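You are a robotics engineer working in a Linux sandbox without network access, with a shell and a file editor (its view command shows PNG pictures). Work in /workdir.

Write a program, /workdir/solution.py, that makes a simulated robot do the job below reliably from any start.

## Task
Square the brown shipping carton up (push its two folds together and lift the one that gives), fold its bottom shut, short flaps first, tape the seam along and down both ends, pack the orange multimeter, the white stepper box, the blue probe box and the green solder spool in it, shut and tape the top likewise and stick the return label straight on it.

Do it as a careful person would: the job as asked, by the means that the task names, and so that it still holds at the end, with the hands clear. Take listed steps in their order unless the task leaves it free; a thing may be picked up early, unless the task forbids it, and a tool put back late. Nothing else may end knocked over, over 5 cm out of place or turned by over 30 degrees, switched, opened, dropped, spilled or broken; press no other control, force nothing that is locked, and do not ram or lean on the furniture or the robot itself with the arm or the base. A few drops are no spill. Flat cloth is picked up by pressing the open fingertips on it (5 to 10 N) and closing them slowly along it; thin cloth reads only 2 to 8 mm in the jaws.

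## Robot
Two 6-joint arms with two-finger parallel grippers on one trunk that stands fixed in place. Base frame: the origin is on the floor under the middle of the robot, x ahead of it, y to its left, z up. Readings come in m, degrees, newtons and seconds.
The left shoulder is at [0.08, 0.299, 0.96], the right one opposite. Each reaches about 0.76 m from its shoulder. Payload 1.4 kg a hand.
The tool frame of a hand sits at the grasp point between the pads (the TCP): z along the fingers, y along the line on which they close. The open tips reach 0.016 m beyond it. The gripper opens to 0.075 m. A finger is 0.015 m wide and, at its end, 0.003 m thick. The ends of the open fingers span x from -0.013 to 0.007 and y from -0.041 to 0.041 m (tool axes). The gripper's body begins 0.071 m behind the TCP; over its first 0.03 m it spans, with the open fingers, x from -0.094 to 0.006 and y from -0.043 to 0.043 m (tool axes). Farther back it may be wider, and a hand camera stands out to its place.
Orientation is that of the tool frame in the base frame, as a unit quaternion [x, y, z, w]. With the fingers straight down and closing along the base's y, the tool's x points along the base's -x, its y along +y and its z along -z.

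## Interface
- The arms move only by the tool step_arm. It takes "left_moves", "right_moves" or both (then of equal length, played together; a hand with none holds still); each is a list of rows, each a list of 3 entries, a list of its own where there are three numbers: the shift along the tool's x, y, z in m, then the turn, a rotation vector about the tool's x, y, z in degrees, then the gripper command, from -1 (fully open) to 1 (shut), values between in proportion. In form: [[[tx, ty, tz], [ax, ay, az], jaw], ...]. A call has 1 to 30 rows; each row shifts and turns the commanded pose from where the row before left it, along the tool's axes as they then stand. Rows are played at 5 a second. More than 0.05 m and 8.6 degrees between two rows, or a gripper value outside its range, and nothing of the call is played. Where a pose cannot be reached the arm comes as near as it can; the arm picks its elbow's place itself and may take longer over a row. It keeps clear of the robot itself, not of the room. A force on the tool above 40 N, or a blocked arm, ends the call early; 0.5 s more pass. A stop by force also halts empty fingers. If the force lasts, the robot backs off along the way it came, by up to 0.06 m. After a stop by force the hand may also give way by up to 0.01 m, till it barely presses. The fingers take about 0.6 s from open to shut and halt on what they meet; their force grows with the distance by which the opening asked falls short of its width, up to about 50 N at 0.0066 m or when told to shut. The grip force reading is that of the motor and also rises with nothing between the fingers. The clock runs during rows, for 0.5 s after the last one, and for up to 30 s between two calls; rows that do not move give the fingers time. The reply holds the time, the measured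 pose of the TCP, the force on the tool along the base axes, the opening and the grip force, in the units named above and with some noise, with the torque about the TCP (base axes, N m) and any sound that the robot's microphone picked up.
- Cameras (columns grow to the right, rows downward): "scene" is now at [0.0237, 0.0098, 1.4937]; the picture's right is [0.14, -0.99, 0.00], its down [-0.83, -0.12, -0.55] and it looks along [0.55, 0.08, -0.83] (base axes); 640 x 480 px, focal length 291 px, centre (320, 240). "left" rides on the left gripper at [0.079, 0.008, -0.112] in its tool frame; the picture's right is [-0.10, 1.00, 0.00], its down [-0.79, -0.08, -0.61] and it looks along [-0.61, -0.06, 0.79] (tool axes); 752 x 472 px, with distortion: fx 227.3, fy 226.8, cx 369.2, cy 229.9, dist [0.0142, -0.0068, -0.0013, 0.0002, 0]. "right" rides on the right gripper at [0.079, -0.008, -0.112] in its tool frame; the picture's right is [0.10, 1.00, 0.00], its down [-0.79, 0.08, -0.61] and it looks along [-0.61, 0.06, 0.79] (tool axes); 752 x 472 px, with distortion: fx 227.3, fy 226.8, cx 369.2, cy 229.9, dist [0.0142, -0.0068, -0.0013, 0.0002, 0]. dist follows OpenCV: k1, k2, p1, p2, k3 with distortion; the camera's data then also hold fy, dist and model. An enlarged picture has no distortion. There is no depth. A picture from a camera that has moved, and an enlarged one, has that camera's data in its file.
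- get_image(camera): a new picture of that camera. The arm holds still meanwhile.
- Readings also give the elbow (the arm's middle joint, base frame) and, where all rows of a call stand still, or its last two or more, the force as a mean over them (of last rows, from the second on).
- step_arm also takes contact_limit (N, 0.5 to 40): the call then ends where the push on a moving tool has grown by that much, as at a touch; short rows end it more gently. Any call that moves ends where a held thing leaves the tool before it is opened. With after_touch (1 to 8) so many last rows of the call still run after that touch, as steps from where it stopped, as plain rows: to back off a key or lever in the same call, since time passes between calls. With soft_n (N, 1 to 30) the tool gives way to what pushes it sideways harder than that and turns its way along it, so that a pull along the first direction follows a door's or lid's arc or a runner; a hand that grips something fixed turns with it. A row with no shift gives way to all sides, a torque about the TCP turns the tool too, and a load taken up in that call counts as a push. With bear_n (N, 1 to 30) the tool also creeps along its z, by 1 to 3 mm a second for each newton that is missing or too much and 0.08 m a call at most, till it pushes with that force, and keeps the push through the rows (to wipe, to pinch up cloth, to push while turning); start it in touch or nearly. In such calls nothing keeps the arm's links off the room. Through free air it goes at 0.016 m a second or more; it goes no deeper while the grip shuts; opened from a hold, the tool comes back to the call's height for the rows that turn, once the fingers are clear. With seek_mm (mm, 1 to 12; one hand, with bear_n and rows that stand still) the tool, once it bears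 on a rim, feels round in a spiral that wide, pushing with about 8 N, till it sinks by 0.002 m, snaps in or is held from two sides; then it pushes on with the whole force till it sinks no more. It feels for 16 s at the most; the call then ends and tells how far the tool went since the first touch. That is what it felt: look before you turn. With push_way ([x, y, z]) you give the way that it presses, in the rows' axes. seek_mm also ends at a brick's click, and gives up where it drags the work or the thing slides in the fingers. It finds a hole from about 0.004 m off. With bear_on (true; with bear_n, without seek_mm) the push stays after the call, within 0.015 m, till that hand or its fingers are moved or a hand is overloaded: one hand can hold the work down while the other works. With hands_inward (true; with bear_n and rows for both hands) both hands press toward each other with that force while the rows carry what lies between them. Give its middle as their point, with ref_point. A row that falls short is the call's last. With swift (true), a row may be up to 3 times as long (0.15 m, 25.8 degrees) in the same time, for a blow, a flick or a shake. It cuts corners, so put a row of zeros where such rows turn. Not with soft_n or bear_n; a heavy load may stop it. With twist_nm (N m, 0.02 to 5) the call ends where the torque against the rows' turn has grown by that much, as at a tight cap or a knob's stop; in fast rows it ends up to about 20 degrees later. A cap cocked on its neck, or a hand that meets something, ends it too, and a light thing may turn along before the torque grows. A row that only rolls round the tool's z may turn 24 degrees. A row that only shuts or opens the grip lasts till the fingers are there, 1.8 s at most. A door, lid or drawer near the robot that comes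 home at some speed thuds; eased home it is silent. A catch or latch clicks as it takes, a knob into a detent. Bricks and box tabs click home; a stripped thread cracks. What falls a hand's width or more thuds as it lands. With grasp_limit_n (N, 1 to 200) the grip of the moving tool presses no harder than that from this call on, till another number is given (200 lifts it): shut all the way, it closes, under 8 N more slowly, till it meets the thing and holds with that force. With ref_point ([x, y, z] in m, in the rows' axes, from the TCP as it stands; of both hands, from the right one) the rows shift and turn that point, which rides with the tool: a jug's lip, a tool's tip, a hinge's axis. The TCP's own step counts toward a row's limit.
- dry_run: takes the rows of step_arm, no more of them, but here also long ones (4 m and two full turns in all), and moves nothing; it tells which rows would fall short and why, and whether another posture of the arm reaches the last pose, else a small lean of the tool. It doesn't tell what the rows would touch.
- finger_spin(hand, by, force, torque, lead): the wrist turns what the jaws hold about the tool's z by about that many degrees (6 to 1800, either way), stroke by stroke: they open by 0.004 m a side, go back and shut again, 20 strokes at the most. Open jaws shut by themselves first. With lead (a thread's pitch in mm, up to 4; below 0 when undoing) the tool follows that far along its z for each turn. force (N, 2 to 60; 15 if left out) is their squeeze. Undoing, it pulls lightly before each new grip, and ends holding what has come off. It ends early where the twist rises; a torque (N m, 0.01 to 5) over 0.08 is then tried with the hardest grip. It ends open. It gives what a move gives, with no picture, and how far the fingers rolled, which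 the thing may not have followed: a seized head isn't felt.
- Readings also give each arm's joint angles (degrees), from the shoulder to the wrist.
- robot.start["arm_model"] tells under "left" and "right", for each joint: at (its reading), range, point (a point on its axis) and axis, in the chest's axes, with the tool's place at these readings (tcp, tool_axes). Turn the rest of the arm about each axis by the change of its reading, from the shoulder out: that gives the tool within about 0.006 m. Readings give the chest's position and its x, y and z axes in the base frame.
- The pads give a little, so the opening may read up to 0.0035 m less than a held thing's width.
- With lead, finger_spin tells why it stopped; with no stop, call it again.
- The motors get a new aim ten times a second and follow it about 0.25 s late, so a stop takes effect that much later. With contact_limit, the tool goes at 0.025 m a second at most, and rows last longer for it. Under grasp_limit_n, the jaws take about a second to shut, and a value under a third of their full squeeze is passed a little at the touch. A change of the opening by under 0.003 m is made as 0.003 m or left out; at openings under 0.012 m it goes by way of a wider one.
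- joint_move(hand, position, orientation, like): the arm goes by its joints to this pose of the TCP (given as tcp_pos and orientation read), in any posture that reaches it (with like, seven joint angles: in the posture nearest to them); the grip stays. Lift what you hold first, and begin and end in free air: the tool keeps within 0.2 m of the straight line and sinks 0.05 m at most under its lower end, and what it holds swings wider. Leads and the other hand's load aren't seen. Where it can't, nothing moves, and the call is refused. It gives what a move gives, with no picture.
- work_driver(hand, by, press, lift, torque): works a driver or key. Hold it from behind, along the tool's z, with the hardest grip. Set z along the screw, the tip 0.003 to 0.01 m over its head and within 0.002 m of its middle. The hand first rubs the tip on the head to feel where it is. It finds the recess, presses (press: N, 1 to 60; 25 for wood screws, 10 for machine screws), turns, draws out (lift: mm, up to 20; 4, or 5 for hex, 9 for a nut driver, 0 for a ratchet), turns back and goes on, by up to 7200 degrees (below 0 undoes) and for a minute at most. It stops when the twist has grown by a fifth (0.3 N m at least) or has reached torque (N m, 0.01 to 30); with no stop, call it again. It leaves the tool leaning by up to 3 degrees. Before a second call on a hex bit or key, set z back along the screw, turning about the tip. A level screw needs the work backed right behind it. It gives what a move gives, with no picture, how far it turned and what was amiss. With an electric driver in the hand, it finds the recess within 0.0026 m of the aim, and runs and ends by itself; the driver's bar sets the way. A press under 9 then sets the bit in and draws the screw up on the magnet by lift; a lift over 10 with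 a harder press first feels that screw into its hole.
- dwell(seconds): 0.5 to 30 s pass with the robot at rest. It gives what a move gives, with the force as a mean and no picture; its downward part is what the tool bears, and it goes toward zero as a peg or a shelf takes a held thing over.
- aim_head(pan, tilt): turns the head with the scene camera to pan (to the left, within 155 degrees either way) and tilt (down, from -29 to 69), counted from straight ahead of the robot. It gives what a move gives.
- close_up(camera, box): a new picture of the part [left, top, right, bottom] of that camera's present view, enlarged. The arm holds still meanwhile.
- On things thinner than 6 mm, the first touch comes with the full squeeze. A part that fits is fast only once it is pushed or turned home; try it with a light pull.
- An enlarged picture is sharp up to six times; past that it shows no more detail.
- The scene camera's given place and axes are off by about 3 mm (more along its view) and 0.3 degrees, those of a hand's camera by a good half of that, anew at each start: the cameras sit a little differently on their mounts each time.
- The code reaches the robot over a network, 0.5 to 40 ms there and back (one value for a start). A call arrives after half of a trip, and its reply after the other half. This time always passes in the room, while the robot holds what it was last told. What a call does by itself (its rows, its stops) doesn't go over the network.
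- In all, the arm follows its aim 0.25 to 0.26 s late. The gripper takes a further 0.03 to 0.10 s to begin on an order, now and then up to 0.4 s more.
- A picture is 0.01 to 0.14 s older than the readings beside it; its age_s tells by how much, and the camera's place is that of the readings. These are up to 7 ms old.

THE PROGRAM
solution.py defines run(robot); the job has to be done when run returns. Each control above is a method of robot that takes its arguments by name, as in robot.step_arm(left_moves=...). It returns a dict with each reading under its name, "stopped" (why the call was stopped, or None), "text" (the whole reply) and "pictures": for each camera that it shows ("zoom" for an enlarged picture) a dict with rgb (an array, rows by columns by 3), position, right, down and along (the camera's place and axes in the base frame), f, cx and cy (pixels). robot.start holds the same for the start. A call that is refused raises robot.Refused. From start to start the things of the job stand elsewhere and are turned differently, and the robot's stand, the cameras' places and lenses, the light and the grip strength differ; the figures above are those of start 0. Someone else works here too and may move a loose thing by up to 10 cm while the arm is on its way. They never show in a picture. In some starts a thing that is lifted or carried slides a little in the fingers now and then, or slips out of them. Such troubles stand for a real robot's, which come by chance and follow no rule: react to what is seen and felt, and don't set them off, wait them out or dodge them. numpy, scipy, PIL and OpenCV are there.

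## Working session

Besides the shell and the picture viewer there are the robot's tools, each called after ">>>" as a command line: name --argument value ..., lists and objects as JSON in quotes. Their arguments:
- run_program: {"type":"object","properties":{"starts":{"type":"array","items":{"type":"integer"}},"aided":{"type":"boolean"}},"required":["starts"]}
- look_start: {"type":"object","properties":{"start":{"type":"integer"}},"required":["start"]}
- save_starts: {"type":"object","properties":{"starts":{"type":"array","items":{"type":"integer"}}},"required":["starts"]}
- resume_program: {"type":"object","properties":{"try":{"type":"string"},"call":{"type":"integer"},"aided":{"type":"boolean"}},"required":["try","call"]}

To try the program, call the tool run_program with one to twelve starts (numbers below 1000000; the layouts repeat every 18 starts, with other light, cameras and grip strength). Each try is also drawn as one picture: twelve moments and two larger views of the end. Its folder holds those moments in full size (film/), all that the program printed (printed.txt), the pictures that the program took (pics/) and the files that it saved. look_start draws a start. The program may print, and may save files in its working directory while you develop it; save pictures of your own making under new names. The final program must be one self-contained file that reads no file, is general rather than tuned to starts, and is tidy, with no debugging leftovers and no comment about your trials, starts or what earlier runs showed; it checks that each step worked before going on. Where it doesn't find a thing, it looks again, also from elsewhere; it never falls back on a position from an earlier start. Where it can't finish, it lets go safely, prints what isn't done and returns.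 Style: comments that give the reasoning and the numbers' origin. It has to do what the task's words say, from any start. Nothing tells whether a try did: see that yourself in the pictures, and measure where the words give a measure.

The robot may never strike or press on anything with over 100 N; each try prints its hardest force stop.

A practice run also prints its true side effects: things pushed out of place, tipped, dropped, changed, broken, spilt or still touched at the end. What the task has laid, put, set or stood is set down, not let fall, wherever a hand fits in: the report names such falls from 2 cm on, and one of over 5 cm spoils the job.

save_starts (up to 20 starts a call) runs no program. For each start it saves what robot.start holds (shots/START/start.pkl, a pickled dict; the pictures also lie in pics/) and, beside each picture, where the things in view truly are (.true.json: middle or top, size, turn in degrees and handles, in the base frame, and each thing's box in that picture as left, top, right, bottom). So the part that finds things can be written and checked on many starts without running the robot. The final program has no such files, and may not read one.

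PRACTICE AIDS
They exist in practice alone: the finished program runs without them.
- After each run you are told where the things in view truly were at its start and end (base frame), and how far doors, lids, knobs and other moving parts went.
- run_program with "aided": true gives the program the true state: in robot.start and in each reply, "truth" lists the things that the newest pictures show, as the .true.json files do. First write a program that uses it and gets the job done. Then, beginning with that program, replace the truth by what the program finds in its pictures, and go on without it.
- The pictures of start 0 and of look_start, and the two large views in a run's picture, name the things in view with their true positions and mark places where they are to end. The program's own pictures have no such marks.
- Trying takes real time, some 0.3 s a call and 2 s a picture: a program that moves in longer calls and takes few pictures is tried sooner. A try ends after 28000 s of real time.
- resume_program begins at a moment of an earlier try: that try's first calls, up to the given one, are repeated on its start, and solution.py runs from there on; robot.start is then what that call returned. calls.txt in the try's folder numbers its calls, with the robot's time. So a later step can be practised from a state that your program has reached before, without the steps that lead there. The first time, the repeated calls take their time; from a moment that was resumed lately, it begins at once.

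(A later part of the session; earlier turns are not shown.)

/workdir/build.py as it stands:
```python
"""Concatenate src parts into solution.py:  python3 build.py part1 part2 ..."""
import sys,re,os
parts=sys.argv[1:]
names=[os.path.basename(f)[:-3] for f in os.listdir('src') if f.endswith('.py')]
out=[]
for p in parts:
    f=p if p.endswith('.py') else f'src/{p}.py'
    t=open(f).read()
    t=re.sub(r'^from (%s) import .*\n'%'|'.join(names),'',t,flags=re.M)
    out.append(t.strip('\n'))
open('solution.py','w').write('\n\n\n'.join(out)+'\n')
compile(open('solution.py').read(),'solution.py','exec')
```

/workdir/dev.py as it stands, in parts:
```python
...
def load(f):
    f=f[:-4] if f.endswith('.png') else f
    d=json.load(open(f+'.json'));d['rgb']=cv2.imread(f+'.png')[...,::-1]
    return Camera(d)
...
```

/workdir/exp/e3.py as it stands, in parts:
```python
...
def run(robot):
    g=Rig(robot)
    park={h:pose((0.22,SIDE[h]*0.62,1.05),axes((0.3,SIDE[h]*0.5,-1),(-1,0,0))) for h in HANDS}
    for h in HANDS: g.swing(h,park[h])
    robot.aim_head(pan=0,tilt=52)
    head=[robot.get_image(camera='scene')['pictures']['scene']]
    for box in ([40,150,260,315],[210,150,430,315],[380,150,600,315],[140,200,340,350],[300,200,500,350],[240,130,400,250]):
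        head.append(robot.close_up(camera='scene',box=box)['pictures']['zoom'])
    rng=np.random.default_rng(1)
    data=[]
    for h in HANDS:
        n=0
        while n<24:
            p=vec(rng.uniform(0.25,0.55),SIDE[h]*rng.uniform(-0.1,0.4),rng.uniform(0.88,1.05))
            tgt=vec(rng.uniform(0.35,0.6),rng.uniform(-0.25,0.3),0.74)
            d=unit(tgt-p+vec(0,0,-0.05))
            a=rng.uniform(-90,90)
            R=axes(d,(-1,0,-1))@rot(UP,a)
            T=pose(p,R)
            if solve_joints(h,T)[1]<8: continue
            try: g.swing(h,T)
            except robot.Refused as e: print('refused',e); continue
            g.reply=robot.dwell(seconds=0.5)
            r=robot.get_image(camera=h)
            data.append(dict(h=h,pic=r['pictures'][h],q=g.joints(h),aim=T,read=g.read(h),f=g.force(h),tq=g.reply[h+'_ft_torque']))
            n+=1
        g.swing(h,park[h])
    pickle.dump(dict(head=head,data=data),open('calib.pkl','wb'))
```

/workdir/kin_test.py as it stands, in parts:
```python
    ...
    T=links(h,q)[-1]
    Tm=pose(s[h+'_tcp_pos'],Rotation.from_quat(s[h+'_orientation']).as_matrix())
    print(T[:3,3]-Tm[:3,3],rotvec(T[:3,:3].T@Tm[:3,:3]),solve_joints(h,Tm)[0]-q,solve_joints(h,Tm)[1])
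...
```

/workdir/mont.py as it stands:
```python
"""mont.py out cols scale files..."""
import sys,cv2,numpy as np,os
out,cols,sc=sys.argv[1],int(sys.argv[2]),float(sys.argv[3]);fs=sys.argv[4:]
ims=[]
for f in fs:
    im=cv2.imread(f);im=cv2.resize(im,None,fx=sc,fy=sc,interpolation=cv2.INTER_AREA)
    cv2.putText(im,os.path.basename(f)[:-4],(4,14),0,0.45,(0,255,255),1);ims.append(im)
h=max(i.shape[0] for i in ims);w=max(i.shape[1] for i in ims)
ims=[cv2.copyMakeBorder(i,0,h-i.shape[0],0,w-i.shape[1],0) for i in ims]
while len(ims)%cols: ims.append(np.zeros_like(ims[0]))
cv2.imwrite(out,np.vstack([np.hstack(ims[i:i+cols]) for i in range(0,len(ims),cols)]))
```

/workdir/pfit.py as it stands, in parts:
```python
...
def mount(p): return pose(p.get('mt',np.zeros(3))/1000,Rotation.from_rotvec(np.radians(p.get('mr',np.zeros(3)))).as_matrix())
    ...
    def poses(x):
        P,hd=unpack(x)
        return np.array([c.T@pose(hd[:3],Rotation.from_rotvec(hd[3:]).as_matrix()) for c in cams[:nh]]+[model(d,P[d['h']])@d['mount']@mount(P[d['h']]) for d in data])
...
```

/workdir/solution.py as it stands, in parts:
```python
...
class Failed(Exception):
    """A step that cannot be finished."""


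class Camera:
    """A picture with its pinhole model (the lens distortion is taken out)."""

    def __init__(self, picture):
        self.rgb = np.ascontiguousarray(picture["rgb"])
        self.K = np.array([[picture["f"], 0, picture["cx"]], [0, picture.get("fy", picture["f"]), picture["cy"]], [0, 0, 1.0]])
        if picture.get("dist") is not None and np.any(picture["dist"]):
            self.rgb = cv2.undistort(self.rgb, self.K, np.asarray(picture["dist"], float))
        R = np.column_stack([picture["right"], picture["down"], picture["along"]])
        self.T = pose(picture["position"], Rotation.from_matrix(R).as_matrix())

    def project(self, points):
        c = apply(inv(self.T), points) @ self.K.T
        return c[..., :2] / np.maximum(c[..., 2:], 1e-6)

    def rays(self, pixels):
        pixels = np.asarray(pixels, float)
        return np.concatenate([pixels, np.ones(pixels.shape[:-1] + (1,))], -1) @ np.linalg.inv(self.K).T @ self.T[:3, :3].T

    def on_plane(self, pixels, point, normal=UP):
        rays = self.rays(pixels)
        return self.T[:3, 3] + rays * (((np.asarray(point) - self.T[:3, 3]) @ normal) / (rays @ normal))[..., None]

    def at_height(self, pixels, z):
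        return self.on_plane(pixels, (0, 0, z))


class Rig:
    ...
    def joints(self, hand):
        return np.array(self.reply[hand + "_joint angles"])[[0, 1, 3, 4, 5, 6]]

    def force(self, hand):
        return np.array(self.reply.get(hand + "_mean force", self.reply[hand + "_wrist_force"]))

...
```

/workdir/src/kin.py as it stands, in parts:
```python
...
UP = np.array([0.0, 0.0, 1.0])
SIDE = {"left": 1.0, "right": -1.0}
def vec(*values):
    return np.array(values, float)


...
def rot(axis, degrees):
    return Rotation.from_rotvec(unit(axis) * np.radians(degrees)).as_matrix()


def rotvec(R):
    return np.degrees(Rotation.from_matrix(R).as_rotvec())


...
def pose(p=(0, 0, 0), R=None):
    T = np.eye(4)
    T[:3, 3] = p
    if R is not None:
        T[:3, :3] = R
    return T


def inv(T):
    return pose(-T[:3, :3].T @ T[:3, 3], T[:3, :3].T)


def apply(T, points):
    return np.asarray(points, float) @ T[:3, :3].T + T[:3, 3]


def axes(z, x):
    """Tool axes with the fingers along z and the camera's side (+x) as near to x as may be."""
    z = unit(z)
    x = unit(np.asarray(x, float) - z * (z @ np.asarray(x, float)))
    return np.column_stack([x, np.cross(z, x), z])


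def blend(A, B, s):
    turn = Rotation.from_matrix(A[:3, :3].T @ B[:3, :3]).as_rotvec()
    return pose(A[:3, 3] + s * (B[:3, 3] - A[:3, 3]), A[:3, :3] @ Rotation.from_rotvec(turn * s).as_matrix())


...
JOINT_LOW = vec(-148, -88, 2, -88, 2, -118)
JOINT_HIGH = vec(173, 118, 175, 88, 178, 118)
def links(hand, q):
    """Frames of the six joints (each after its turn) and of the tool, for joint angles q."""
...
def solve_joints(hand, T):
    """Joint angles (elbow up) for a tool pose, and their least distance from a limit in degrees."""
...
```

```bash
cd /workdir && cat > src/rig.py <<'E'
from kin import *

HANDS = ("left", "right")
OPEN, SHUT = -1.0, 1.0
MAX_OPENING = 0.075
TABLE = 0.74

# Joint friction leaves each motor this many degrees short of its command; the gears' play loses a little more.
DEAD_BAND = vec(0.22, 0.9, 1.0, 1.35, 1.0, 0.75)
PLAY = vec(0.2, 0.07, 0.03, 0.05, 0.08, 0.06)


def jaw_for(width):
    return float(np.clip(1 - 2 * width / MAX_OPENING, -1, 1))


class Failed(Exception):
    """A step that cannot be finished."""


class Camera:
    """A picture with its pinhole model (the lens distortion is taken out)."""

    def __init__(self, picture):
        self.rgb = np.ascontiguousarray(picture["rgb"])
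        self.K = np.array([[picture["f"], 0, picture["cx"] - 0.5], [0, picture.get("fy", picture["f"]), picture["cy"] - 0.5], [0, 0, 1.0]])
        if picture.get("dist") is not None and np.any(picture["dist"]):
            self.rgb = cv2.undistort(self.rgb, self.K, np.asarray(picture["dist"], float))
        R = np.column_stack([picture["right"], picture["down"], picture["along"]])
        self.T = pose(picture["position"], Rotation.from_matrix(R).as_matrix())

    def project(self, points):
        c = apply(inv(self.T), points) @ self.K.T
        return c[..., :2] / np.maximum(c[..., 2:], 1e-6)

    def own_rays(self, pixels):
        pixels = np.asarray(pixels, float)
        rays = np.concatenate([pixels, np.ones(pixels.shape[:-1] + (1,))], -1) @ np.linalg.inv(self.K).T
        return rays / np.linalg.norm(rays, axis=-1, keepdims=True)

    def rays(self, pixels):
        return self.own_rays(pixels) @ self.T[:3, :3].T

    def on_plane(self, pixels, point, normal=UP):
        rays = self.rays(pixels)
        return self.T[:3, 3] + rays * (((np.asarray(point) - self.T[:3, 3]) @ normal) / (rays @ normal))[..., None]

    def at_height(self, pixels, z):
        return self.on_plane(pixels, (0, 0, z))


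def small_pose(x):
    """A pose from a shift (m) and a rotation vector (degrees)."""
    return pose(x[:3], Rotation.from_rotvec(np.radians(x[3:6])).as_matrix())


class Arm:
    """One arm: its errors (found by calibrate) and what it was last told."""

    def __init__(self, hand, aim):
        self.hand = hand
        self.zero, self.base, self.mount = np.zeros(6), np.zeros(3), np.eye(4)
        self.aim, self.goal, self.jaw = aim, aim, OPEN
        self.heading, self.trim = np.zeros(6), np.zeros(6)

    def true_pose(self, q, heading):
        return pose(self.base) @ links(self.hand, q + self.zero - PLAY * heading)[-1]

    def joints_for(self, T):
        return solve_joints(self.hand, pose(-self.base) @ T)[0] - self.zero

    def margin(self, T):
        """Degrees that the tightest joint has to spare at this true pose."""
        q, spare = solve_joints(self.hand, pose(-self.base) @ T)
        q = q - self.zero
        return min(spare + 6, np.min(q - JOINT_LOW), np.min(JOINT_HIGH - q))

    def command_for(self, T):
        """The pose to command so that the tool comes to rest at T: each joint is led by its dead band."""
        q = self.joints_for(T)
        self.heading = np.clip(self.heading + (q - self.joints_for(self.goal)) / 0.15, -1, 1)
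        self.goal = T
        q = q + (DEAD_BAND + PLAY) * self.heading + self.trim
        return links(self.hand, np.clip(q, JOINT_LOW + 0.5, JOINT_HIGH - 0.5))[-1]


class Rig:
    """The robot, moved and read in true base-frame poses."""

    def __init__(self, robot):
        self.robot, self.reply = robot, robot.start
        self.arm = {h: Arm(h, self.read(h)) for h in HANDS}
        self.head_mount = np.eye(4)

    def read(self, hand):
        return pose(self.reply[hand + "_tcp_pos"], Rotation.from_quat(self.reply[hand + "_orientation"]).as_matrix())

    def joints(self, hand):
        return np.array(self.reply[hand + "_joint angles"])[[0, 1, 3, 4, 5, 6]]

    def lag(self, hand):
        return solve_joints(hand, self.arm[hand].aim)[0] - self.joints(hand)

    def at(self, hand):
        """Where the tool truly is."""
        q = solve_joints(hand, self.read(hand))[0]
        return self.arm[hand].true_pose((q + self.joints(hand)) / 2, np.tanh(2 * self.lag(hand) / DEAD_BAND))

    def goal(self, hand):
        return self.arm[hand].goal

    def force(self, hand):
        return np.array(self.reply.get(hand + "_mean force", self.reply[hand + "_wrist_force"]))

    def width(self, hand):
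        return self.reply[hand + "_width"]

    def move(self, paths, jaws=None, speed=0.03, turn=6.0, **options):
        """Move each hand straight through its poses (equally many), speed metres and turn degrees a row at most."""
        paths = {h: [p] if np.ndim(p) == 2 else list(p) for h, p in paths.items()}
        for h, jaw in (jaws or {}).items():
            self.arm[h].jaw = jaw
        fine = self.subdivide({h: [self.goal(h)] + paths[h] for h in paths}, speed, turn)
        aims = {h: [self.arm[h].aim] + [self.arm[h].command_for(T) for T in fine[h]] for h in paths}
        rows = self.subdivide(aims, 0.049, 8.4)
        for first in range(0, len(next(iter(rows.values()))), 30):
            moves = {}
            for h in rows:
                arm = self.arm[h]
                moves[h + "_moves"] = []
                for T in rows[h][first:first + 30]:
                    step, arm.aim = inv(arm.aim) @ T, T
                    moves[h + "_moves"].append([step[:3, 3].tolist(), rotvec(step[:3, :3]).tolist(), arm.jaw])
            self.reply = self.robot.step_arm(**moves, **options)
            if self.reply["stopped"]:
                for h in rows:
                    self.restart(h)
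                return False
        return True

    @staticmethod
    def subdivide(paths, speed, turn):
        fine = {h: [] for h in paths}
        for k in range(1, len(next(iter(paths.values())))):
            gaps = [inv(path[k - 1]) @ path[k] for path in paths.values()]
            count = max(max(np.linalg.norm(g[:3, 3]) / speed, np.linalg.norm(rotvec(g[:3, :3])) / turn) for g in gaps)
            count = max(1, int(np.ceil(count - 1e-6)))
            for h, path in paths.items():
                fine[h] += [blend(path[k - 1], path[k], (i + 1) / count) for i in range(count)]
        return fine

    def restart(self, hand):
        """After a stop the robot goes on from where the tool stands."""
        arm = self.arm[hand]
        arm.aim = self.read(hand)
        arm.goal, arm.heading, arm.trim = self.at(hand), np.zeros(6), np.zeros(6)

    def settle(self, *hands, within=0.0012, tries=3):
        """In free air: trim the commands until the tools stand at their goals."""
        for _ in range(tries):
            off = [h for h in hands if np.linalg.norm(self.at(h)[:3, 3] - self.goal(h)[:3, 3]) > within]
            if not off:
                break
            for h in off:
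                arm = self.arm[h]
                miss = arm.joints_for(arm.goal) - arm.joints_for(self.at(h))
                far = np.abs(miss) > 0.12
                lead = self.joints(h) + miss + DEAD_BAND * np.sign(miss)
                told = solve_joints(h, arm.aim)[0]
                wanted = np.where(far, np.where(miss * self.lag(h) > 0.5 * DEAD_BAND * np.abs(miss), told + miss, lead), told)
                arm.heading = np.where(far, np.sign(miss), arm.heading)
                arm.trim = np.clip(wanted - arm.joints_for(arm.goal) - (DEAD_BAND + PLAY) * arm.heading, -3, 3)
            self.move({h: self.goal(h) for h in off})

    def swing(self, hand, T):
        """A long way through free air, by the joints."""
        arm = self.arm[hand]
        arm.trim = np.zeros(6)
        aim = arm.command_for(T)
        self.reply = self.robot.joint_move(hand=hand, position=aim[:3, 3].tolist(), orientation=Rotation.from_matrix(aim[:3, :3]).as_quat().tolist(),
                                           like=np.insert(arm.joints_for(T), 2, 0.0).tolist())
        arm.aim = aim
        if self.reply["stopped"]:
            self.restart(hand)

    def grip(self, hand, jaw, **options):
        self.move({hand: [self.goal(hand)] * 3}, {hand: jaw}, **options)
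        return self.width(hand)

    def look(self, name, box=None):
        """A picture, or an enlarged part of it, with the camera's true pose."""
        if box is None:
            cam = Camera(self.robot.get_image(camera=name)["pictures"][name])
        else:
            cam = Camera(self.robot.close_up(camera=name, box=[int(round(v)) for v in box])["pictures"]["zoom"])
        if name == "scene":
            cam.T = cam.T @ self.head_mount
        else:
            cam.T = self.at(name) @ inv(self.read(name)) @ cam.T @ self.arm[name].mount
        return cam
E
cat > src/calib.py <<'E'
from rig import *


def parked(hand):
    return pose((0.24, SIDE[hand] * 0.56, 1.06), axes((0.3, SIDE[hand] * 0.3, -1), (-1, 0, 0)))


# Left-hand poses (mirrored for the right) for the self-calibration: place of the TCP, point it aims at, roll.
# They spread each joint over the range that the job uses, and stay over 0.15 m above the table.
SURVEY = [((0.36, 0.38, 0.98), (0.55, 0.15, 0.74), -30), ((0.42, 0.28, 0.91), (0.48, 0.20, 0.74), 20),
          ((0.46, 0.22, 0.93), (0.50, -0.15, 0.80), -70), ((0.30, 0.22, 0.92), (0.62, 0.10, 0.76), 0),
          ((0.44, 0.08, 0.90), (0.48, 0.05, 0.74), -15), ((0.36, 0.05, 1.03), (0.60, 0.15, 0.76), 60),
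          ((0.36, -0.06, 0.93), (0.52, -0.12, 0.74), 10), ((0.45, 0.0, 0.98), (0.62, -0.20, 0.80), -60),
          ((0.28, 0.12, 0.92), (0.48, 0.0, 0.74), 85), ((0.44, 0.16, 1.04), (0.72, 0.05, 0.88), 15)]
# The gripper's own outline in its camera's picture.
OWN_GRIPPER = np.array([[150, 472], [160, 290], [275, 170], [335, 170], [335, 300], [405, 300], [405, 170], [465, 170], [585, 290], [595, 472]])


def features(cam, on_hand):
    grey = cv2.cvtColor(cam.rgb, cv2.COLOR_RGB2GRAY)
    mask = np.ones(grey.shape, np.uint8)
    if on_hand:
        cv2.fillPoly(mask, [OWN_GRIPPER], 0)
    else:
        grey = cv2.GaussianBlur(grey, (0, 0), 0.8)
    keys, descriptors = cv2.SIFT_create(1500, 3, 0.015, 10, 1.6, True).detectAndCompute(grey, mask)
    if len(keys) < 20:
        return None
    return cam.own_rays([k.pt for k in keys]), np.sqrt(descriptors / descriptors.sum(1, keepdims=True))


def match_features(found, first_hand):
    """Pairs of rays (picture, picture, ray, ray) that show the same point."""
    pairs = []
    for j in range(first_hand, len(found)):
        for i in range(j):
            if found[i] is None or found[j] is None:
                continue
            (rays_i, looks_i), (rays_j, looks_j) = found[i], found[j]
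            distance = 2 - 2 * looks_i @ looks_j.T
            two = np.partition(distance, 1, axis=1)
            clear = np.flatnonzero(two[:, 0] < 0.6 * two[:, 1])
            if len(clear) < 12:
                continue
            a, b = rays_i[clear], rays_j[distance[clear].argmin(1)]
            good = cv2.findEssentialMat(a[:, :2] / a[:, 2:], b[:, :2] / b[:, 2:], np.eye(3), cv2.RANSAC, 0.999, 0.004)[1]
            if good is not None and good.sum() >= 12:
                good = good[:, 0] > 0
                pairs.append((np.full(good.sum(), i), np.full(good.sum(), j), a[good], b[good]))
    if not pairs:
        raise Failed("the cameras show too little to calibrate the arms")
    return [np.concatenate(column) for column in zip(*pairs)]


def survey(rig):
    """Hand-camera pictures from many postures, each with its joint readings."""
    shots = []
    for hand in HANDS:
        mirror = vec(1, SIDE[hand], 1)
        for place, target, roll in SURVEY:
            place, target = mirror * place, mirror * target
            rig.swing(hand, pose(place, axes(target - place, (-1, 0, -1)) @ rot(UP, roll * SIDE[hand])))
            rig.reply = rig.robot.dwell(seconds=0.5)
            cam = Camera(rig.robot.get_image(camera=hand)["pictures"][hand])
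            q = (rig.joints(hand) + solve_joints(hand, rig.read(hand))[0]) / 2
            shots.append(dict(hand=hand, cam=cam, q=q, heading=np.tanh(2 * rig.lag(hand) / DEAD_BAND), seat=inv(rig.read(hand)) @ cam.T))
        rig.swing(hand, parked(hand))
    return shots


def calibrate(rig, tiles, shots):
    """Fit each arm's joint zeros, base shift and camera mount so that matched rays of all cameras meet."""
    i, j, a, b = match_features([features(c, False) for c in tiles] + [features(s["cam"], True) for s in shots], len(tiles))
    # Spread of each unknown: the wrist joints err by degrees, the mounts as the robot's description says.
    one_arm = [1, 1, 1, 3, 3, 3] + [0.015] * 3 + [0.0017] * 3 + [0.18] * 3
    spread = np.array(one_arm * 2 + [0.003] * 3 + [0.3] * 3)
    head_poses = [c.T for c in tiles]

    def cameras(x):
        x = x * spread
        for k, hand in enumerate(HANDS):
            arm, own = rig.arm[hand], x[15 * k:15 * k + 15]
            arm.zero, arm.base, arm.mount = own[:6], own[6:9], small_pose(own[9:])
        rig.head_mount = small_pose(x[30:])
        return np.array([T @ rig.head_mount for T in head_poses]
                        + [rig.arm[s["hand"]].true_pose(s["q"], s["heading"]) @ s["seat"] @ rig.arm[s["hand"]].mount for s in shots])

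    def misses(x):
        T = cameras(x)
        ray_a, ray_b = np.einsum("nij,nj->ni", T[i, :3, :3], a), np.einsum("nij,nj->ni", T[j, :3, :3], b)
        between = T[j, :3, 3] - T[i, :3, 3]
        plane_a, plane_b = np.cross(between, ray_a), np.cross(between, ray_b)
        return 227 * (plane_a * ray_b).sum(1) / np.sqrt((plane_a ** 2).sum(1) + (plane_b ** 2).sum(1))

    x = np.zeros(len(spread))
    for reach in (20, 8, 3, 1.5, 1, 0.7, 0.7):
        miss = misses(x)
        slope = np.array([(misses(x + 1e-3 * e) - miss) / 1e-3 for e in np.eye(len(x))]).T
        step = np.zeros(len(x))
        for _ in range(5):
            weight = 1 / (1 + ((miss + slope @ step) / reach) ** 2)
            step = -np.linalg.solve((slope.T * weight) @ slope + np.eye(len(x)), slope.T @ (weight * miss) + x)
        x += step
    error = np.median(np.abs(misses(x)))
    for cam, T in zip(tiles + [s["cam"] for s in shots], cameras(x)):
        cam.T = T
    for hand in HANDS:
        rig.arm[hand].goal = rig.at(hand)
    return error, len(i)
E
cat > src/devkit.py <<'E'
from rig import *
import pickle, os, json, time
np.set_printoptions(precision=4, suppress=True, linewidth=170)
LOG = []
def log(*a):
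    with open('log.txt', 'a') as f:
        print(*[np.round(x, 4) if isinstance(x, (float, np.floating)) else x for x in a], file=f)
class Counted:
    def __init__(self, robot, n=0):
        self._r, self.n, self.start, self.Refused, self.truth = robot, n, robot.start, robot.Refused, {}
        self._note(robot.start)
    def _note(self, r):
        for t in r.get('truth', []) or []: self.truth[t['name']] = dict(t, n=self.n)
    def __getattr__(self, name):
        f = getattr(self._r, name)
        def call(**kw):
            self.n += 1
            r = f(**kw); self._note(r)
            if r.get('stopped'): log('  STOPPED call', self.n, name, r['stopped'])
            t = r.get('text', '')
            for line in t.split('\n'):
                if any(w in line.lower() for w in ('sound', 'short', 'heard', 'left the')) and name != 'dry_run': log('  NOTE call', self.n, line[:300])
            return r
        return call
def checkpoint(name, rig, state=None):
    robot, rig.robot = rig.robot, None
    pickle.dump(dict(n=robot.n, rig={k: v for k, v in rig.__dict__.items() if k != 'arm'}, arms={h: a.__dict__ for h, a in rig.arm.items()}, state=state), open(f'ck_{name}.pkl', 'wb'))
    rig.robot = robot
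    log('CHECKPOINT', name, 'call', robot.n, 't', rig.reply['t'])
def restore(robot, run, name):
    d = pickle.load(open(f'/workdir/runs/{run}/ck_{name}.pkl', 'rb'))
    rig = Rig.__new__(Rig); rig.__dict__.update(d['rig']); rig.robot = Counted(robot, d['n']); rig.arm = {}
    for h, a in d['arms'].items():
        rig.arm[h] = Arm.__new__(Arm); rig.arm[h].__dict__.update(a)
    return rig, d['state']
def snap(rig, name, centre=None, half=110, cam='scene'):
    if centre is None: c = rig.look(cam)
    else:
        u, v = rig.full.project(centre) if cam == 'scene' else centre
        u = np.clip(u, half, 640 - half); v = np.clip(v, half * .75, 480 - half * .75)
        c = rig.look(cam, (u - half, v - half * .75, u + half, v + half * .75))
    cv2.imwrite(f's_{name}.png', c.rgb[..., ::-1]); json.dump(dict(K=c.K.tolist(), T=c.T.tolist()), open(f's_{name}.json', 'w'))
    return c
def show(rig, label, hands=HANDS):
    log(label, f'[{rig.robot.n}]', *[f"{h[0]}: p{rig.at(h)[:3,3]} miss{((rig.at(h)[:3,3]-rig.goal(h)[:3,3])*1000).round(1)} F{rig.force(h)} w{rig.width(h)}" for h in hands])
def angles(rig):
    T = rig.robot.truth
    o = ''
    for k, t in T.items():
        if t['n'] != rig.robot.n: continue
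        if 'now' in t: o += ''.join(w[0] for w in k.split()[3:]).upper() + ('k' if 'back' in k else '') + f"={t['now']:.0f} "
        elif k == 'brown shipping carton' or 'gun' in k: o += f"{k.split()[-1]}{t['centre']} yaw{t['yaw']} tilt{t['tilt']} "
    log('   truth', o)
E
cat > exp/e4.py <<'E'
def run(robot):
    g=Rig(Counted(robot))
    for h in HANDS: g.swing(h,parked(h))
    g.reply=g.robot.aim_head(pan=0,tilt=52)
    g.full=g.look('scene')
    tiles=[]
    for p in ((0.62,0.36,0.78),(0.62,0.05,0.8),(0.62,-0.3,0.78)):
        u,v=g.full.project(p);w=0.42*g.full.K[0,0]
        tiles.append(g.look('scene',(u-w,v-w*.75,u+w,v+w*.75)))
    shots=survey(g)
    t=time.time()
    log(calibrate(g,tiles,shots),time.time()-t)
    g.full.T=g.full.T@g.head_mount
    for h in HANDS: log(h,g.arm[h].zero,g.arm[h].base,g.arm[h].mount[:3,3],rotvec(g.arm[h].mount[:3,:3]))
    log(g.head_mount[:3,3],rotvec(g.head_mount[:3,:3]))
    pickle.dump(dict(tiles=[(c.rgb,c.K,c.T) for c in tiles],shots=[dict(s,cam=(s['cam'].rgb,s['cam'].K,s['cam'].T)) for s in shots]),open('survey.pkl','wb'))
    full=g.full; g.full=None
    checkpoint('cal',g,dict(full=(full.K,full.T)))
    rng=np.random.default_rng(0)
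    D=axes((0.2,0,-1),(-1,0,0))
    g.swing('right',pose((0.35,-0.2,0.9),D))
    for i in range(8):
        T=pose(vec(0.4,-0.1,0.88)+rng.uniform(-0.07,0.07,3),D@Rotation.from_rotvec(rng.uniform(-.2,.2,3)).as_matrix())
        g.move({'right':T});show(g,'move',['right'])
        for k in range(2): g.settle('right',tries=1);show(g,'   settle',['right'])
    # touch the table
    for x,y in ((0.33,-0.12),(0.62,-0.14)):
        g.move({'right':[pose((0.33,-0.12,0.85),D),pose((x,y,0.85),D if x<0.5 else axes((0.6,0,-1),(-1,0,0)))]},{'right':SHUT})
        R=g.goal('right')[:3,:3]
        g.move({'right':pose((x,y,0.765),R)});g.settle('right')
        for z in (0.76,0.756,0.752,0.748,0.744,0.74):
            g.move({'right':[pose((x,y,z),R)]*3});show(g,f'z {z} tip {apply(g.at("right"),(0,0,0.016))[2]:.4f}',['right'])
        g.move({'right':pose((x,y,0.85),R)})
E
python3 - <<'E'
import sys;sys.path.insert(0,'/workdir/src')
from calib import *
for place,target,roll in SURVEY:
    q,m=solve_joints('left',pose(place,axes(np.array(target)-place,(-1,0,-1))@rot(UP,roll)));print(q.round(),round(m))
print(solve_joints('left',parked('left')))
E
python3 build.py kin rig calib devkit exp/e4.py
```

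```text
[-37.  11. 103.  63.  39. -23.] 25
[ -4.  13. 107.  42.  65. -36.] 46
[-12.  48.  78.  69.  20.   9.] 18
[ 11. -53. 170.  -2.  81.  11.] 5
[26. 31. 84. 48. 87. 34.] 40
[ 57.  25.  71.  73. 133.  -0.] 15
[ 55.  21.  98.  25. 112.  32.] 63
[ 26.  14. 114.  -0.  71.  79.] 39
[ 57. -28. 157.   2. 111. -47.] 18
[ 20. -13. 122.   8.  88.  -0.] 53
(array([-50.05384693,  -3.61142624,  91.39795667,  69.30383667,
        88.02830495, -52.02240033]), np.float64(18.696163333071127))
```

>>> run_program --starts '[0]'

```text
start 0: the program ran to its end; ended at 120 s after 118 calls; force stops 0; side effects: none; picture: runs/008_start0/film.png
truly, at the start (base frame, m): brown shipping carton middle [0.487, 0.125, 0.742], turned -90.0 degrees; orange multimeter middle [0.372, 0.333, 0.755], turned 164.0 degrees; brown shipping carton inside top [0.447, 0.125, 0.818], turned -90.0 degrees; white stepper box middle [0.362, 0.445, 0.759], turned -40.0 degrees; blue probe box middle [0.495, 0.316, 0.752], turned -167.0 degrees; green solder spool middle [0.492, -0.36, 0.754], turned -75.0 degrees; return label middle [0.597, 0.36, 0.815], turned -90.0 degrees; brown shipping carton back bottom flap middle [0.403, -0.025, 0.751], turned to 0.0 degrees (shut 90.0, open 0.0); brown shipping carton left bottom flap middle [0.407, 0.16, 0.748], turned to 0.0 degrees (shut 90.0, open 0.0); brown shipping carton front bottom flap middle [0.403, 0.125, 0.742], turned to 0.0 degrees (shut 90.0, open 0.0); brown shipping carton back wall middle [0.487, -0.025, 0.751], turned to 178.0 degrees (shut 90.0, open 0.0); brown shipping carton left wall middle [0.487, 0.16, 0.748], turned to 2.0 degrees (shut 90.0, open 0.0); brown shipping carton left top flap middle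 [0.567, 0.16, 0.748], turned to 0.0 degrees (shut 90.0, open 0.0); brown shipping carton back top flap middle [0.571, -0.025, 0.751], turned to 0.0 degrees (shut 90.0, open 0.0); white sleeve middle [0.399, 0.586, 0.762], turned 90.0 degrees; label feeder middle [0.623, 0.36, 0.777], turned -90.0 degrees
truly, at the end (base frame, m): orange multimeter middle [0.372, 0.333, 0.755], turned 164.0 degrees; brown shipping carton inside top [0.447, 0.125, 0.818], turned -90.0 degrees; white stepper box middle [0.362, 0.445, 0.759], turned -40.0 degrees; blue probe box middle [0.495, 0.316, 0.752], turned -167.0 degrees; green solder spool middle [0.492, -0.36, 0.754], turned -75.0 degrees; return label middle [0.597, 0.36, 0.815], turned -90.0 degrees; brown shipping carton right top flap middle [0.567, -0.06, 0.744], turned to -0.0 degrees (shut 90.0, open 0.0); blue tape gun middle [0.511, -0.261, 0.769], turned 10.0 degrees; brown shipping carton back top flap middle [0.571, -0.025, 0.751], turned to 0.0 degrees (shut 90.0, open 0.0); brown shipping carton back wall middle [0.487, -0.025, 0.751], turned to 178.0 degrees (shut 90.0, open 0.0); carton leaflet middle [0.753, 0.05, 0.873], turned -90.0 degrees; brown shipping carton back bottom flap middle [0.403, -0.025, 0.751], turned to 0.0 degrees (shut 90.0, open 0.0); brown shipping carton front top flap middle [0.571, 0.125, 0.742], turned to 0.0 degrees (shut 90.0, open 0.0); brown shipping carton left top flap middle [0.567, 0.16, 0.748], turned to 0.0 degrees (shut 90.0, open 0.0); white sleeve middle [0.399, 0.586, 0.762], turned 90.0 degrees; white sleeve middle [0.399, 0.612, 0.762], turned 90.0 degrees
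truly, parts that move: brown shipping carton back bottom flap turns from 90 (shut) to 0 (open) degrees: 0 at the start, 0 to 0 on the way, 0 at the end; brown shipping carton left bottom flap turns from 90 (shut) to 0 (open) degrees: 0 at the start, 0 to 0 on the way, 0 at the end; brown shipping carton front bottom flap turns from 90 (shut) to 0 (open) degrees: 0 at the start, 0 to 0 on the way, 0 at the end; brown shipping carton back wall turns from 90 (shut) to 0 (open) degrees: 178 at the start, 178 to 178 on the way, 178 at the end; brown shipping carton left wall turns from 90 (shut) to 0 (open) degrees: 2 at the start, 2 to 2 on the way, 2 at the end; brown shipping carton left top flap turns from 90 (shut) to 0 (open) degrees: 0 at the start, 0 to 0 on the way, 0 at the end; brown shipping carton back top flap turns from 90 (shut) to 0 (open) degrees: 0 at the start, 0 to 0 on the way, 0 at the end; brown shipping carton front top flap turns from 90 (shut) to 0 (open) degrees: 0 at the start, 0 to 0 on the way, 0 at the end
```

```bash
cd /workdir; cat $(ls -d runs/* | tail -1)/log.txt
```

```text
(np.float64(0.24306544625253834), 7374) 12.9795
left [ 0.1601 -0.2841  0.3656  5.2015 -0.2155 -0.9121] [ 0.0194  0.0008 -0.0092] [-0.0014  0.0027 -0.002 ] [0.1362 0.149  0.1668]
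right [ 0.6     0.7201  0.6444  0.0655  1.2889 -1.5753] [0.0038 0.0038 0.0038] [-0.0003  0.0019 -0.0008] [ 0.0721 -0.2533 -0.1957]
[ 0.0002  0.0006 -0.0008] [-0.5025  0.0965 -0.0664]
CHECKPOINT cal call 69 t 54.0
move [71] r: p[ 0.4161 -0.131   0.8152] miss[-3.1  1.2 -0.5] F[-8.3 -2.3  0.7] w0.075
   settle [72] r: p[ 0.4195 -0.1273  0.8184] miss[0.4 4.9 2.6] F[-9.8 -2.   0.4] w0.075
   settle [73] r: p[ 0.4178 -0.1329  0.8148] miss[-1.3 -0.6 -0.9] F[-1.2  1.7  3.2] w0.075
move [74] r: p[ 0.4218 -0.0643  0.8855] miss[ 6.8  3.6 -0.6] F[-8.7 -6.5 -1.4] w0.075
   settle [75] r: p[ 0.4121 -0.0756  0.8867] miss[-2.8 -7.8  0.6] F[-7.3 -7.3 -1.3] w0.075
   settle [76] r: p[ 0.4134 -0.0683  0.8857] miss[-1.6 -0.4 -0.4] F[-9.3 -7.6 -1.2] w0.075
move [77] r: p[ 0.4465 -0.1673  0.8988] miss[ -3.5  -2.  -13.3] F[12.3  2.1  1.2] w0.075
   settle [78] r: p[ 0.4471 -0.1625  0.9104] miss[-2.9  2.8 -1.7] F[ 0.6  0.9 -3.5] w0.075
   settle [79] r: p[ 0.4493 -0.1645  0.9129] miss[-0.7  0.8  0.8] F[-2.7  0.  -3.7] w0.075
move [80] r: p[ 0.3638 -0.1159  0.8107] miss[-8.2 -5.1 -3.3] F[ 8.  2. -2.] w0.075
   settle [81] r: p[ 0.3765 -0.1092  0.8148] miss[4.5 1.6 0.8] F[ 0.4 -1.2 -4.1] w0.075
   settle [82] r: p[ 0.3731 -0.1101  0.8153] miss[1.1 0.7 1.3] F[-6.3 -2.1 -0.1] w0.075
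move [83] r: p[ 0.4251 -0.11    0.9556] miss[8.9 6.3 6. ] F[-7.7 -6.5 -3.4] w0.075
   settle [84] r: p[ 0.4087 -0.1214  0.9487] miss[-7.4 -5.1 -0.9] F[-8.3 -6.6 -3.7] w0.075
   settle [85] r: p[ 0.4135 -0.1173  0.9481] miss[-2.7 -1.  -1.5] F[-1.6 -1.9 -3.5] w0.075
move [86] r: p[ 0.4182 -0.1158  0.8295] miss[-8.2 -0.3  0.6] F[-0.4  2.2  2.9] w0.075
   settle [87] r: p[ 0.4282 -0.1143  0.8277] miss[ 1.8  1.2 -1.2] F[-7.8 -3.   1.2] w0.075
   settle [88] r: p[ 0.4286 -0.1151  0.8288] miss[ 2.2  0.5 -0.1] F[-8.7 -2.8 -0.6] w0.075
move [89] r: p[ 0.4042 -0.0463  0.9334] miss[ 6.2 -0.8 -7.4] F[ 0.  -0.2 -3.5] w0.075
   settle [90] r: p[ 0.3942 -0.0468  0.9412] miss[-3.9 -1.3  0.4] F[ 2.1 -1.2 -3.4] w0.075
   settle [91] r: p[ 0.3972 -0.0453  0.9413] miss[-0.9  0.2  0.6] F[-5.4 -5.4 -4.2] w0.075
move [92] r: p[ 0.4073 -0.1226  0.8613] miss[-5.9  0.1 -3.5] F[7.1 5.3 0.3] w0.075
   settle [93] r: p[ 0.4172 -0.1206  0.8657] miss[4.  2.1 0.9] F[ 6.8  5.5 -0.4] w0.075
   settle [94] r: p[ 0.4151 -0.1216  0.8659] miss[1.9 1.1 1.1] F[ 7.7  5.7 -0.3] w0.075
z 0.76 tip 0.7439 [100] r: p[ 0.327  -0.1207  0.7596] miss[-3.  -0.7 -0.4] F[-1.2  -2.36  3.26] w0.0
z 0.756 tip 0.7398 [101] r: p[ 0.3263 -0.1211  0.7555] miss[-3.7 -1.1 -0.5] F[ 1.42 -0.23  5.  ] w0.0
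z 0.752 tip 0.7394 [102] r: p[ 0.3263 -0.1211  0.7551] miss[-3.7 -1.1  3.1] F[ 0.62 -0.5   8.56] w0.0
z 0.748 tip 0.7392 [103] r: p[ 0.3264 -0.1212  0.7549] miss[-3.6 -1.2  6.9] F[-1.04 -0.73 11.79] w0.0
z 0.744 tip 0.7391 [104] r: p[ 0.3264 -0.1208  0.7548] miss[-3.6 -0.8 10.8] F[-0.62 -2.01 14.38] w0.0
z 0.74 tip 0.7387 [105] r: p[ 0.3263 -0.121   0.7544] miss[-3.7 -1.  14.4] F[-2.51 -2.37 18.01] w0.0
z 0.76 tip 0.7503 [112] r: p[ 0.619 -0.14   0.764] miss[-1. -0.  4.] F[-7.01 -1.21  2.79] w0.0
z 0.756 tip 0.7458 [113] r: p[ 0.62   -0.1402  0.7595] miss[-0.  -0.2  3.5] F[-1.13  0.66  3.44] w0.0
z 0.752 tip 0.7426 [114] r: p[ 0.6204 -0.14    0.7563] miss[ 0.4 -0.   4.3] F[-0.09  0.82  3.67] w0.0
z 0.748 tip 0.7390 [115] r: p[ 0.6202 -0.1402  0.7527] miss[ 0.2 -0.2  4.7] F[-1.34  0.82  4.05] w0.0
z 0.744 tip 0.7390 [116] r: p[ 0.6205 -0.1401  0.7527] miss[ 0.5 -0.1  8.7] F[1.37 1.91 6.16] w0.0
z 0.74 tip 0.7384 [117] r: p[ 0.6203 -0.1406  0.7521] miss[ 0.3 -0.6 12.1] F[-3.82  0.31  7.78] w0.0
```

```bash
cd /workdir; cat > exp/e5.py <<'E'
def run(robot):
    g,st=restore(robot,'008_start0','cal')
    rng=np.random.default_rng(0)
    D=axes((0.3,0,-1),(-1,0,0))
    h='right'
    g.swing(h,pose((0.35,-0.2,0.9),D))
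    for mode in ('fast','ease','slow'):
      for i in range(7):
        T=pose(vec(0.42,-0.1,0.88)+rng.uniform(-0.07,0.07,3),D@Rotation.from_rotvec(rng.uniform(-.2,.2,3)).as_matrix())
        T0=g.goal(h);d=np.linalg.norm(T[:3,3]-T0[:3,3])
        if mode=='fast': g.move({h:T})
        elif mode=='ease': g.move({h:[blend(T0,T,1-x/d) for x in (0.025,0.01,0.003,0)]})
        else: g.move({h:T},speed=0.005,turn=1)
        l1=g.lag(h)*np.sign(g.arm[h].heading);m1=((g.at(h)[:3,3]-T[:3,3])*1000).round(1)
        g.reply=g.robot.dwell(seconds=1.0)
        log(mode,g.arm[h].heading.round(0),l1.round(2),(g.lag(h)*np.sign(g.arm[h].heading)-l1).round(2),m1)
E
python3 build.py kin rig calib devkit exp/e5.py
```

```text
(no output)
```

>>> resume_program --try "008_start0" --call 69

```text
start 0: the program ran to its end; ended at 148 s after 44 calls; force stops 0; side effects: none; picture: runs/009_start0/film.png
truly, at the start (base frame, m): brown shipping carton middle [0.487, 0.125, 0.742], turned -90.0 degrees; orange multimeter middle [0.372, 0.333, 0.755], turned 164.0 degrees; brown shipping carton inside top [0.447, 0.125, 0.818], turned -90.0 degrees; white stepper box middle [0.362, 0.445, 0.759], turned -40.0 degrees; blue probe box middle [0.495, 0.316, 0.752], turned -167.0 degrees; green solder spool middle [0.492, -0.36, 0.754], turned -75.0 degrees; return label middle [0.597, 0.36, 0.815], turned -90.0 degrees; brown shipping carton back bottom flap middle [0.403, -0.025, 0.751], turned to 0.0 degrees (shut 90.0, open 0.0); brown shipping carton left bottom flap middle [0.407, 0.16, 0.748], turned to 0.0 degrees (shut 90.0, open 0.0); brown shipping carton front bottom flap middle [0.403, 0.125, 0.742], turned to 0.0 degrees (shut 90.0, open 0.0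); brown shipping carton back wall middle [0.487, -0.025, 0.751], turned to 178.0 degrees (shut 90.0, open 0.0); brown shipping carton left wall middle [0.487, 0.16, 0.748], turned to 2.0 degrees (shut 90.0, open 0.0); brown shipping carton left top flap middle [0.567, 0.16, 0.748], turned to 0.0 degrees (shut 90.0, open 0.0); brown shipping carton back top flap middle [0.571, -0.025, 0.751], turned to 0.0 degrees (shut 90.0, open 0.0); white sleeve middle [0.399, 0.586, 0.762], turned 90.0 degrees; label feeder middle [0.623, 0.36, 0.777], turned -90.0 degrees
truly, at the end (base frame, m): brown shipping carton middle [0.487, 0.125, 0.742], turned -90.0 degrees; orange multimeter middle [0.372, 0.333, 0.755], turned 164.0 degrees; brown shipping carton inside top [0.447, 0.125, 0.818], turned -90.0 degrees; white stepper box middle [0.362, 0.445, 0.759], turned -40.0 degrees; blue probe box middle [0.495, 0.316, 0.752], turned -167.0 degrees; green solder spool middle [0.492, -0.36, 0.754], turned -75.0 degrees; return label middle [0.597, 0.36, 0.815], turned -90.0 degrees; brown shipping carton back bottom flap middle [0.403, -0.025, 0.751], turned to 0.0 degrees (shut 90.0, open 0.0); brown shipping carton back wall middle [0.487, -0.025, 0.751], turned to 178.0 degrees (shut 90.0, open 0.0); blue tape gun middle [0.511, -0.261, 0.769], turned 10.0 degrees; brown shipping carton back top flap middle [0.571, -0.025, 0.751], turned to 0.0 degrees (shut 90.0, open 0.0); brown shipping carton front bottom flap middle [0.403, 0.125, 0.742], turned to 0.0 degrees (shut 90.0, open 0.0); white sleeve middle [0.399, 0.586, 0.762], turned 90.0 degrees; white sleeve middle [0.399, 0.612, 0.762], turned 90.0 degrees; white sleeve middle [0.399, 0.638, 0.762], turned 90.0 degrees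; brown shipping carton left bottom flap middle [0.407, 0.16, 0.748], turned to 0.0 degrees (shut 90.0, open 0.0)
truly, parts that move: brown shipping carton back bottom flap turns from 90 (shut) to 0 (open) degrees: 0 at the start, 0 to 0 on the way, 0 at the end; brown shipping carton left bottom flap turns from 90 (shut) to 0 (open) degrees: 0 at the start, 0 to 0 on the way, 0 at the end; brown shipping carton front bottom flap turns from 90 (shut) to 0 (open) degrees: 0 at the start, 0 to 0 on the way, 0 at the end; brown shipping carton back wall turns from 90 (shut) to 0 (open) degrees: 178 at the start, 178 to 178 on the way, 178 at the end; brown shipping carton left wall turns from 90 (shut) to 0 (open) degrees: 2 at the start, 2 to 2 on the way, 2 at the end; brown shipping carton left top flap turns from 90 (shut) to 0 (open) degrees: 0 at the start, 0 to 0 on the way, 0 at the end; brown shipping carton back top flap turns from 90 (shut) to 0 (open) degrees: 0 at the start, 0 to 0 on the way, 0 at the end; brown shipping carton front top flap turns from 90 (shut) to 0 (open) degrees: 0 at the start, 0 to 0 on the way, 0 at the end
```

```bash
cd /workdir; cat $(ls -d runs/* | tail -1)/log.txt; head -3 $(ls -d runs/* | tail -1)/calls.txt
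```

```text
fast [-1.  1. -1. -1. -1.  1.] [0.56 1.53 2.17 0.73 1.4  1.18] [ 0.   0.  -0.3  0.  -0.6 -0.3] [-3.8 -0.2 -0.8]
fast [ 1.  1. -1.  1.  1. -1.] [0.22 1.88 1.38 3.27 2.03 0.84] [ 0.  -0.2 -0.1 -2.1 -1.   0. ] [4.6 6.9 4.3]
fast [-1. -1.  1. -1. -1. -1.] [0.07 2.03 0.93 1.44 2.14 1.27] [-0.1  0.  -0.1  0.  -1.3 -0.5] [-0.4 -5.2 -8.9]
fast [ 1. -1.  1. -1.  1.  1.] [0.61 1.79 1.16 3.59 1.19 1.6 ] [ 0.   0.  -0.1 -1.6 -0.3 -0.6] [-8.8 -6.9 -5.7]
fast [ 1.  1. -1.  1.  1.  1.] [0.49 1.78 1.13 3.73 1.5  0.99] [ 0.  -0.3 -0.1 -2.4 -0.6 -0.2] [9.  3.8 5.3]
fast [-1.  1.  1. -1. -1. -1.] [0.61 1.41 0.7  2.82 0.82 1.21] [ 0.   0.  -0.1 -1.5 -0.1 -0.4] [-7.6 -0.1  2. ]
fast [ 1. -1. -1.  1. -1.  1.] [0.48 1.52 1.73 2.86 1.1  1.18] [ 0.  -0.1 -0.1 -1.2 -0.3 -0.3] [ 3.9 -0.4 -7.2]
ease [-1. -1.  1. -1.  1.  1.] [0.66 1.68 1.08 1.77 0.96 0.69] [-0.1 -0.1  0.  -0.1 -0.2  0. ] [-3.9  1.  -6.6]
ease [ 1.  1. -1.  1. -1. -1.] [ 0.4  -0.09  1.44  1.52  0.85  0.98] [ 0.   0.  -0.1 -0.2 -0.2 -0.1] [-1.  -1.4 -5.5]
ease [-1. -1.  1. -1.  1. -1.] [0.62 1.77 1.09 1.75 1.05 0.84] [ 0.   0.   0.  -0.1 -0.1 -0.2] [-3.3  1.2 -5.3]
ease [-1.  1.  1. -1. -1.  1.] [0.46 1.29 0.66 1.33 0.86 1.11] [ 0.   0.  -0.1 -0.2 -0.1 -0.3] [-2.1  1.   0.8]
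ease [ 1.  1. -1.  1. -1.  1.] [0.52 1.15 1.11 1.34 0.87 1.14] [ 0.   0.  -0.1 -0.2 -0.1 -0.2] [ 0.9 -1.7  1.1]
ease [-1.  1. -1.  1.  1.  1.] [0.2  1.43 1.34 1.87 1.13 1.03] [ 0.   0.  -0.1 -0.5 -0.1 -0.1] [0.7 0.8 2.4]
ease [-1.  1. -1.  1.  1. -1.] [0.37 1.4  1.11 1.18 0.25 0.87] [ 0.   0.  -0.1 -0.2  0.  -0.1] [-0.8  0.4  3.3]
slow [ 1. -1.  1. -1.  1.  1.] [0.51 1.87 0.92 1.13 1.29 1.26] [ 0.   0.  -0.1  0.  -0.3 -0.2] [ 0.3 -1.8 -7. ]
slow [-1.  1. -1.  1. -1.  1.] [0.58 3.12 4.2  3.23 1.15 0.68] [ 0.  -0.1 -0.3 -0.7 -0.1  0. ] [-1.3  2.4  4.8]
slow [ 1. -1.  1.  1.  1. -1.] [0.66 1.23 0.17 1.77 1.03 0.52] [ 0.   0.   0.   0.  -0.1  0. ] [ 0.4 -4.  -6. ]
slow [-1.  1. -1. -1. -1.  1.] [0.57 1.92 1.59 1.29 1.1  0.91] [ 0.  -0.1  0.  -0.1  0.  -0.1] [-2.3  1.5  5. ]
slow [ 1. -1.  1.  1. -1. -1.] [0.7  1.67 0.98 1.34 0.82 0.76] [ 0.   0.  -0.1  0.  -0.1 -0.1] [ 0.8 -2.8 -4.8]
slow [-1.  1. -1.  1. -1. -1.] [0.59 2.22 2.52 2.34 0.92 0.71] [ 0.  -0.1 -0.2 -0.5  0.  -0.1] [-2.7  2.   2.8]
slow [ 1. -1.  1. -1.  1.  1.] [0.55 1.4  0.85 1.82 0.95 0.79] [ 0.   0.  -0.1 -0.3 -0.2 -0.1] [-1.3 -3.7 -4.3]
1 1.4 s joint_move
2 3.2 s joint_move
3 4.3 s aim_head
```

```bash
cd /workdir; python3 - <<'E'
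s=open('src/rig.py').read()
s=s.replace("DEAD_BAND = vec(0.22, 0.9, 1.0, 1.35, 1.0, 0.75)","DEAD_BAND = vec(0.5, 1.5, 1.0, 1.35, 0.9, 0.8)\nSAG = vec(0, -0.25, -0.2, 0, 0, 0)")
s=s.replace("q = q + (DEAD_BAND + PLAY) * self.heading + self.trim","q = q + (DEAD_BAND + PLAY) * self.heading + SAG + self.trim")
i=s.index("    def settle(");j=s.index("    def swing(")
s=s[:i]+'''    def reach(self, paths, jaws=None, within=0.0015, **options):
        """Move as above, ease to a halt, and trim the commands until the tools stand at their goals."""
        paths = {h: [self.goal(h)] + ([p] if np.ndim(p) == 2 else list(p)) for h, p in paths.items()}
        length = max(max(np.linalg.norm(p[-1][:3, 3] - p[-2][:3, 3]) for p in paths.values()), 1e-6)
        ease = [1 - left / length for left in (0.025, 0.01, 0.003) if left < 0.8 * length] + [1, 1]
        if not self.move({h: p[1:-1] + [blend(p[-2], p[-1], s) for s in ease] for h, p in paths.items()}, jaws, **options):
            return False
        return self.settle(*paths, within=within)

    def settle(self, *hands, within=0.0015, tries=3):
        for _ in range(tries):
            off = [h for h in hands if np.linalg.norm(self.at(h)[:3, 3] - self.goal(h)[:3, 3]) > within]
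            if not off:
                break
            for h in off:
                arm = self.arm[h]
                miss = arm.joints_for(arm.goal) - arm.joints_for(self.at(h))
                # A joint that has to go on gets its miss added; one that has to turn back first crosses its dead band.
                lag, far = self.lag(h) - SAG, np.abs(miss) > 0.1
                onward = lag * np.sign(miss) > 0.6 * DEAD_BAND
                change = np.where(far, np.where(onward, miss, miss + 0.9 * DEAD_BAND * np.sign(miss) - lag), 0)
                heading = np.where(far, np.sign(miss), arm.heading)
                arm.trim = np.clip(arm.trim + change - (DEAD_BAND + PLAY) * (heading - arm.heading), -3, 3)
                arm.heading = heading
            if not self.move({h: [self.goal(h)] * 3 for h in off}):
                return False
        return True

'''+s[j:]
s=s.replace('''        self.heading = np.clip(self.heading + (q - self.joints_for(self.goal)) / 0.15, -1, 1)
''','''        change = q - self.joints_for(self.goal)
        self.heading = np.clip(self.heading + change / 0.15, -1, 1)
        self.trim = self.trim * np.exp(-np.abs(change).max() / 30)
''')
s+='''

def tool(tip, along, camera_side=(-1, 0, -1), lead=0.016):
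    """The tool pose that puts the fingertips (lead beyond the TCP) at tip, pointing along."""
    R = axes(along, camera_side)
    return pose(np.asarray(tip, float) - lead * R[:, 2], R)
'''
open('src/rig.py','w').write(s)
s=open('src/devkit.py').read()
s=s.replace("    return rig, d['state']","""    if 'full' in (d['state'] or {}):
        rig.full = Camera.__new__(Camera); rig.full.K, rig.full.T = d['state']['full']
    return rig, d['state']""")
s=s.replace("if k != 'arm'}","if k not in ('arm', 'full')}")
open('src/devkit.py','w').write(s)
E
cat > exp/e6.py <<'E'
def run(robot):
    g,st=restore(robot,'008_start0','cal')
    C=vec(0.47,0.05,0.80)
    dl=vec(0.45,-0.75,-1);dr=vec(0.45,0.45,-1)
    L=lambda y,z,d=dl: tool((0.475,y,z),d)
    R=lambda y,z,d=dr: tool((0.475,y,z),d)
    g.swing('left',L(0.252,0.85));g.swing('right',R(-0.152,0.85))
    g.reach({'left':L(0.252,0.765),'right':R(-0.152,0.765)},{'left':SHUT,'right':SHUT});show(g,'above')
    g.reach({'left':L(0.252,0.745),'right':R(-0.152,0.745)});show(g,'down')
    snap(g,'0',C,130);angles(g)
    g.move({'left':L(0.236,0.745),'right':R(-0.132,0.745)},speed=0.005);show(g,'push')
    snap(g,'1',C,130);angles(g)
    def arc(th,r): return R(0.015-r*np.cos(np.radians(th)),0.743+r*np.sin(np.radians(th)))
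    for k,ths in enumerate(([(3,0.143),(8,0.141),(15,0.14)],[(25,0.138),(35,0.136),(45,0.135)],[(60,0.133),(75,0.13),(88,0.13)])):
        g.move({'right':[arc(*a) for a in ths]},speed=0.008);show(g,'arc')
        snap(g,f'2{k}',C,130);angles(g)
    g.move({'right':[arc(70,0.13),arc(50,0.14),arc(30,0.19)]},speed=0.008);show(g,'back')
    snap(g,f'3',C,130);angles(g)
    g.reply=g.robot.dwell(seconds=10)
    snap(g,f'4',C,130);angles(g)
E
python3 build.py kin rig calib devkit exp/e6.py
cat > last.sh <<'E'
#!/bin/bash
# show the log of the last run and make a montage of its snaps
d=$(ls -d /workdir/runs/* | tail -1); echo $d; cat $d/log.txt; tail -5 $d/printed.txt
cd /workdir; f=$(ls -tr $d/s_*.png 2>/dev/null | sort); [ -n "$f" ] && python3 mont.py pics/m.png ${1:-3} ${2:-0.7} $f
E
chmod +x last.sh
```

```text
(no output)
```

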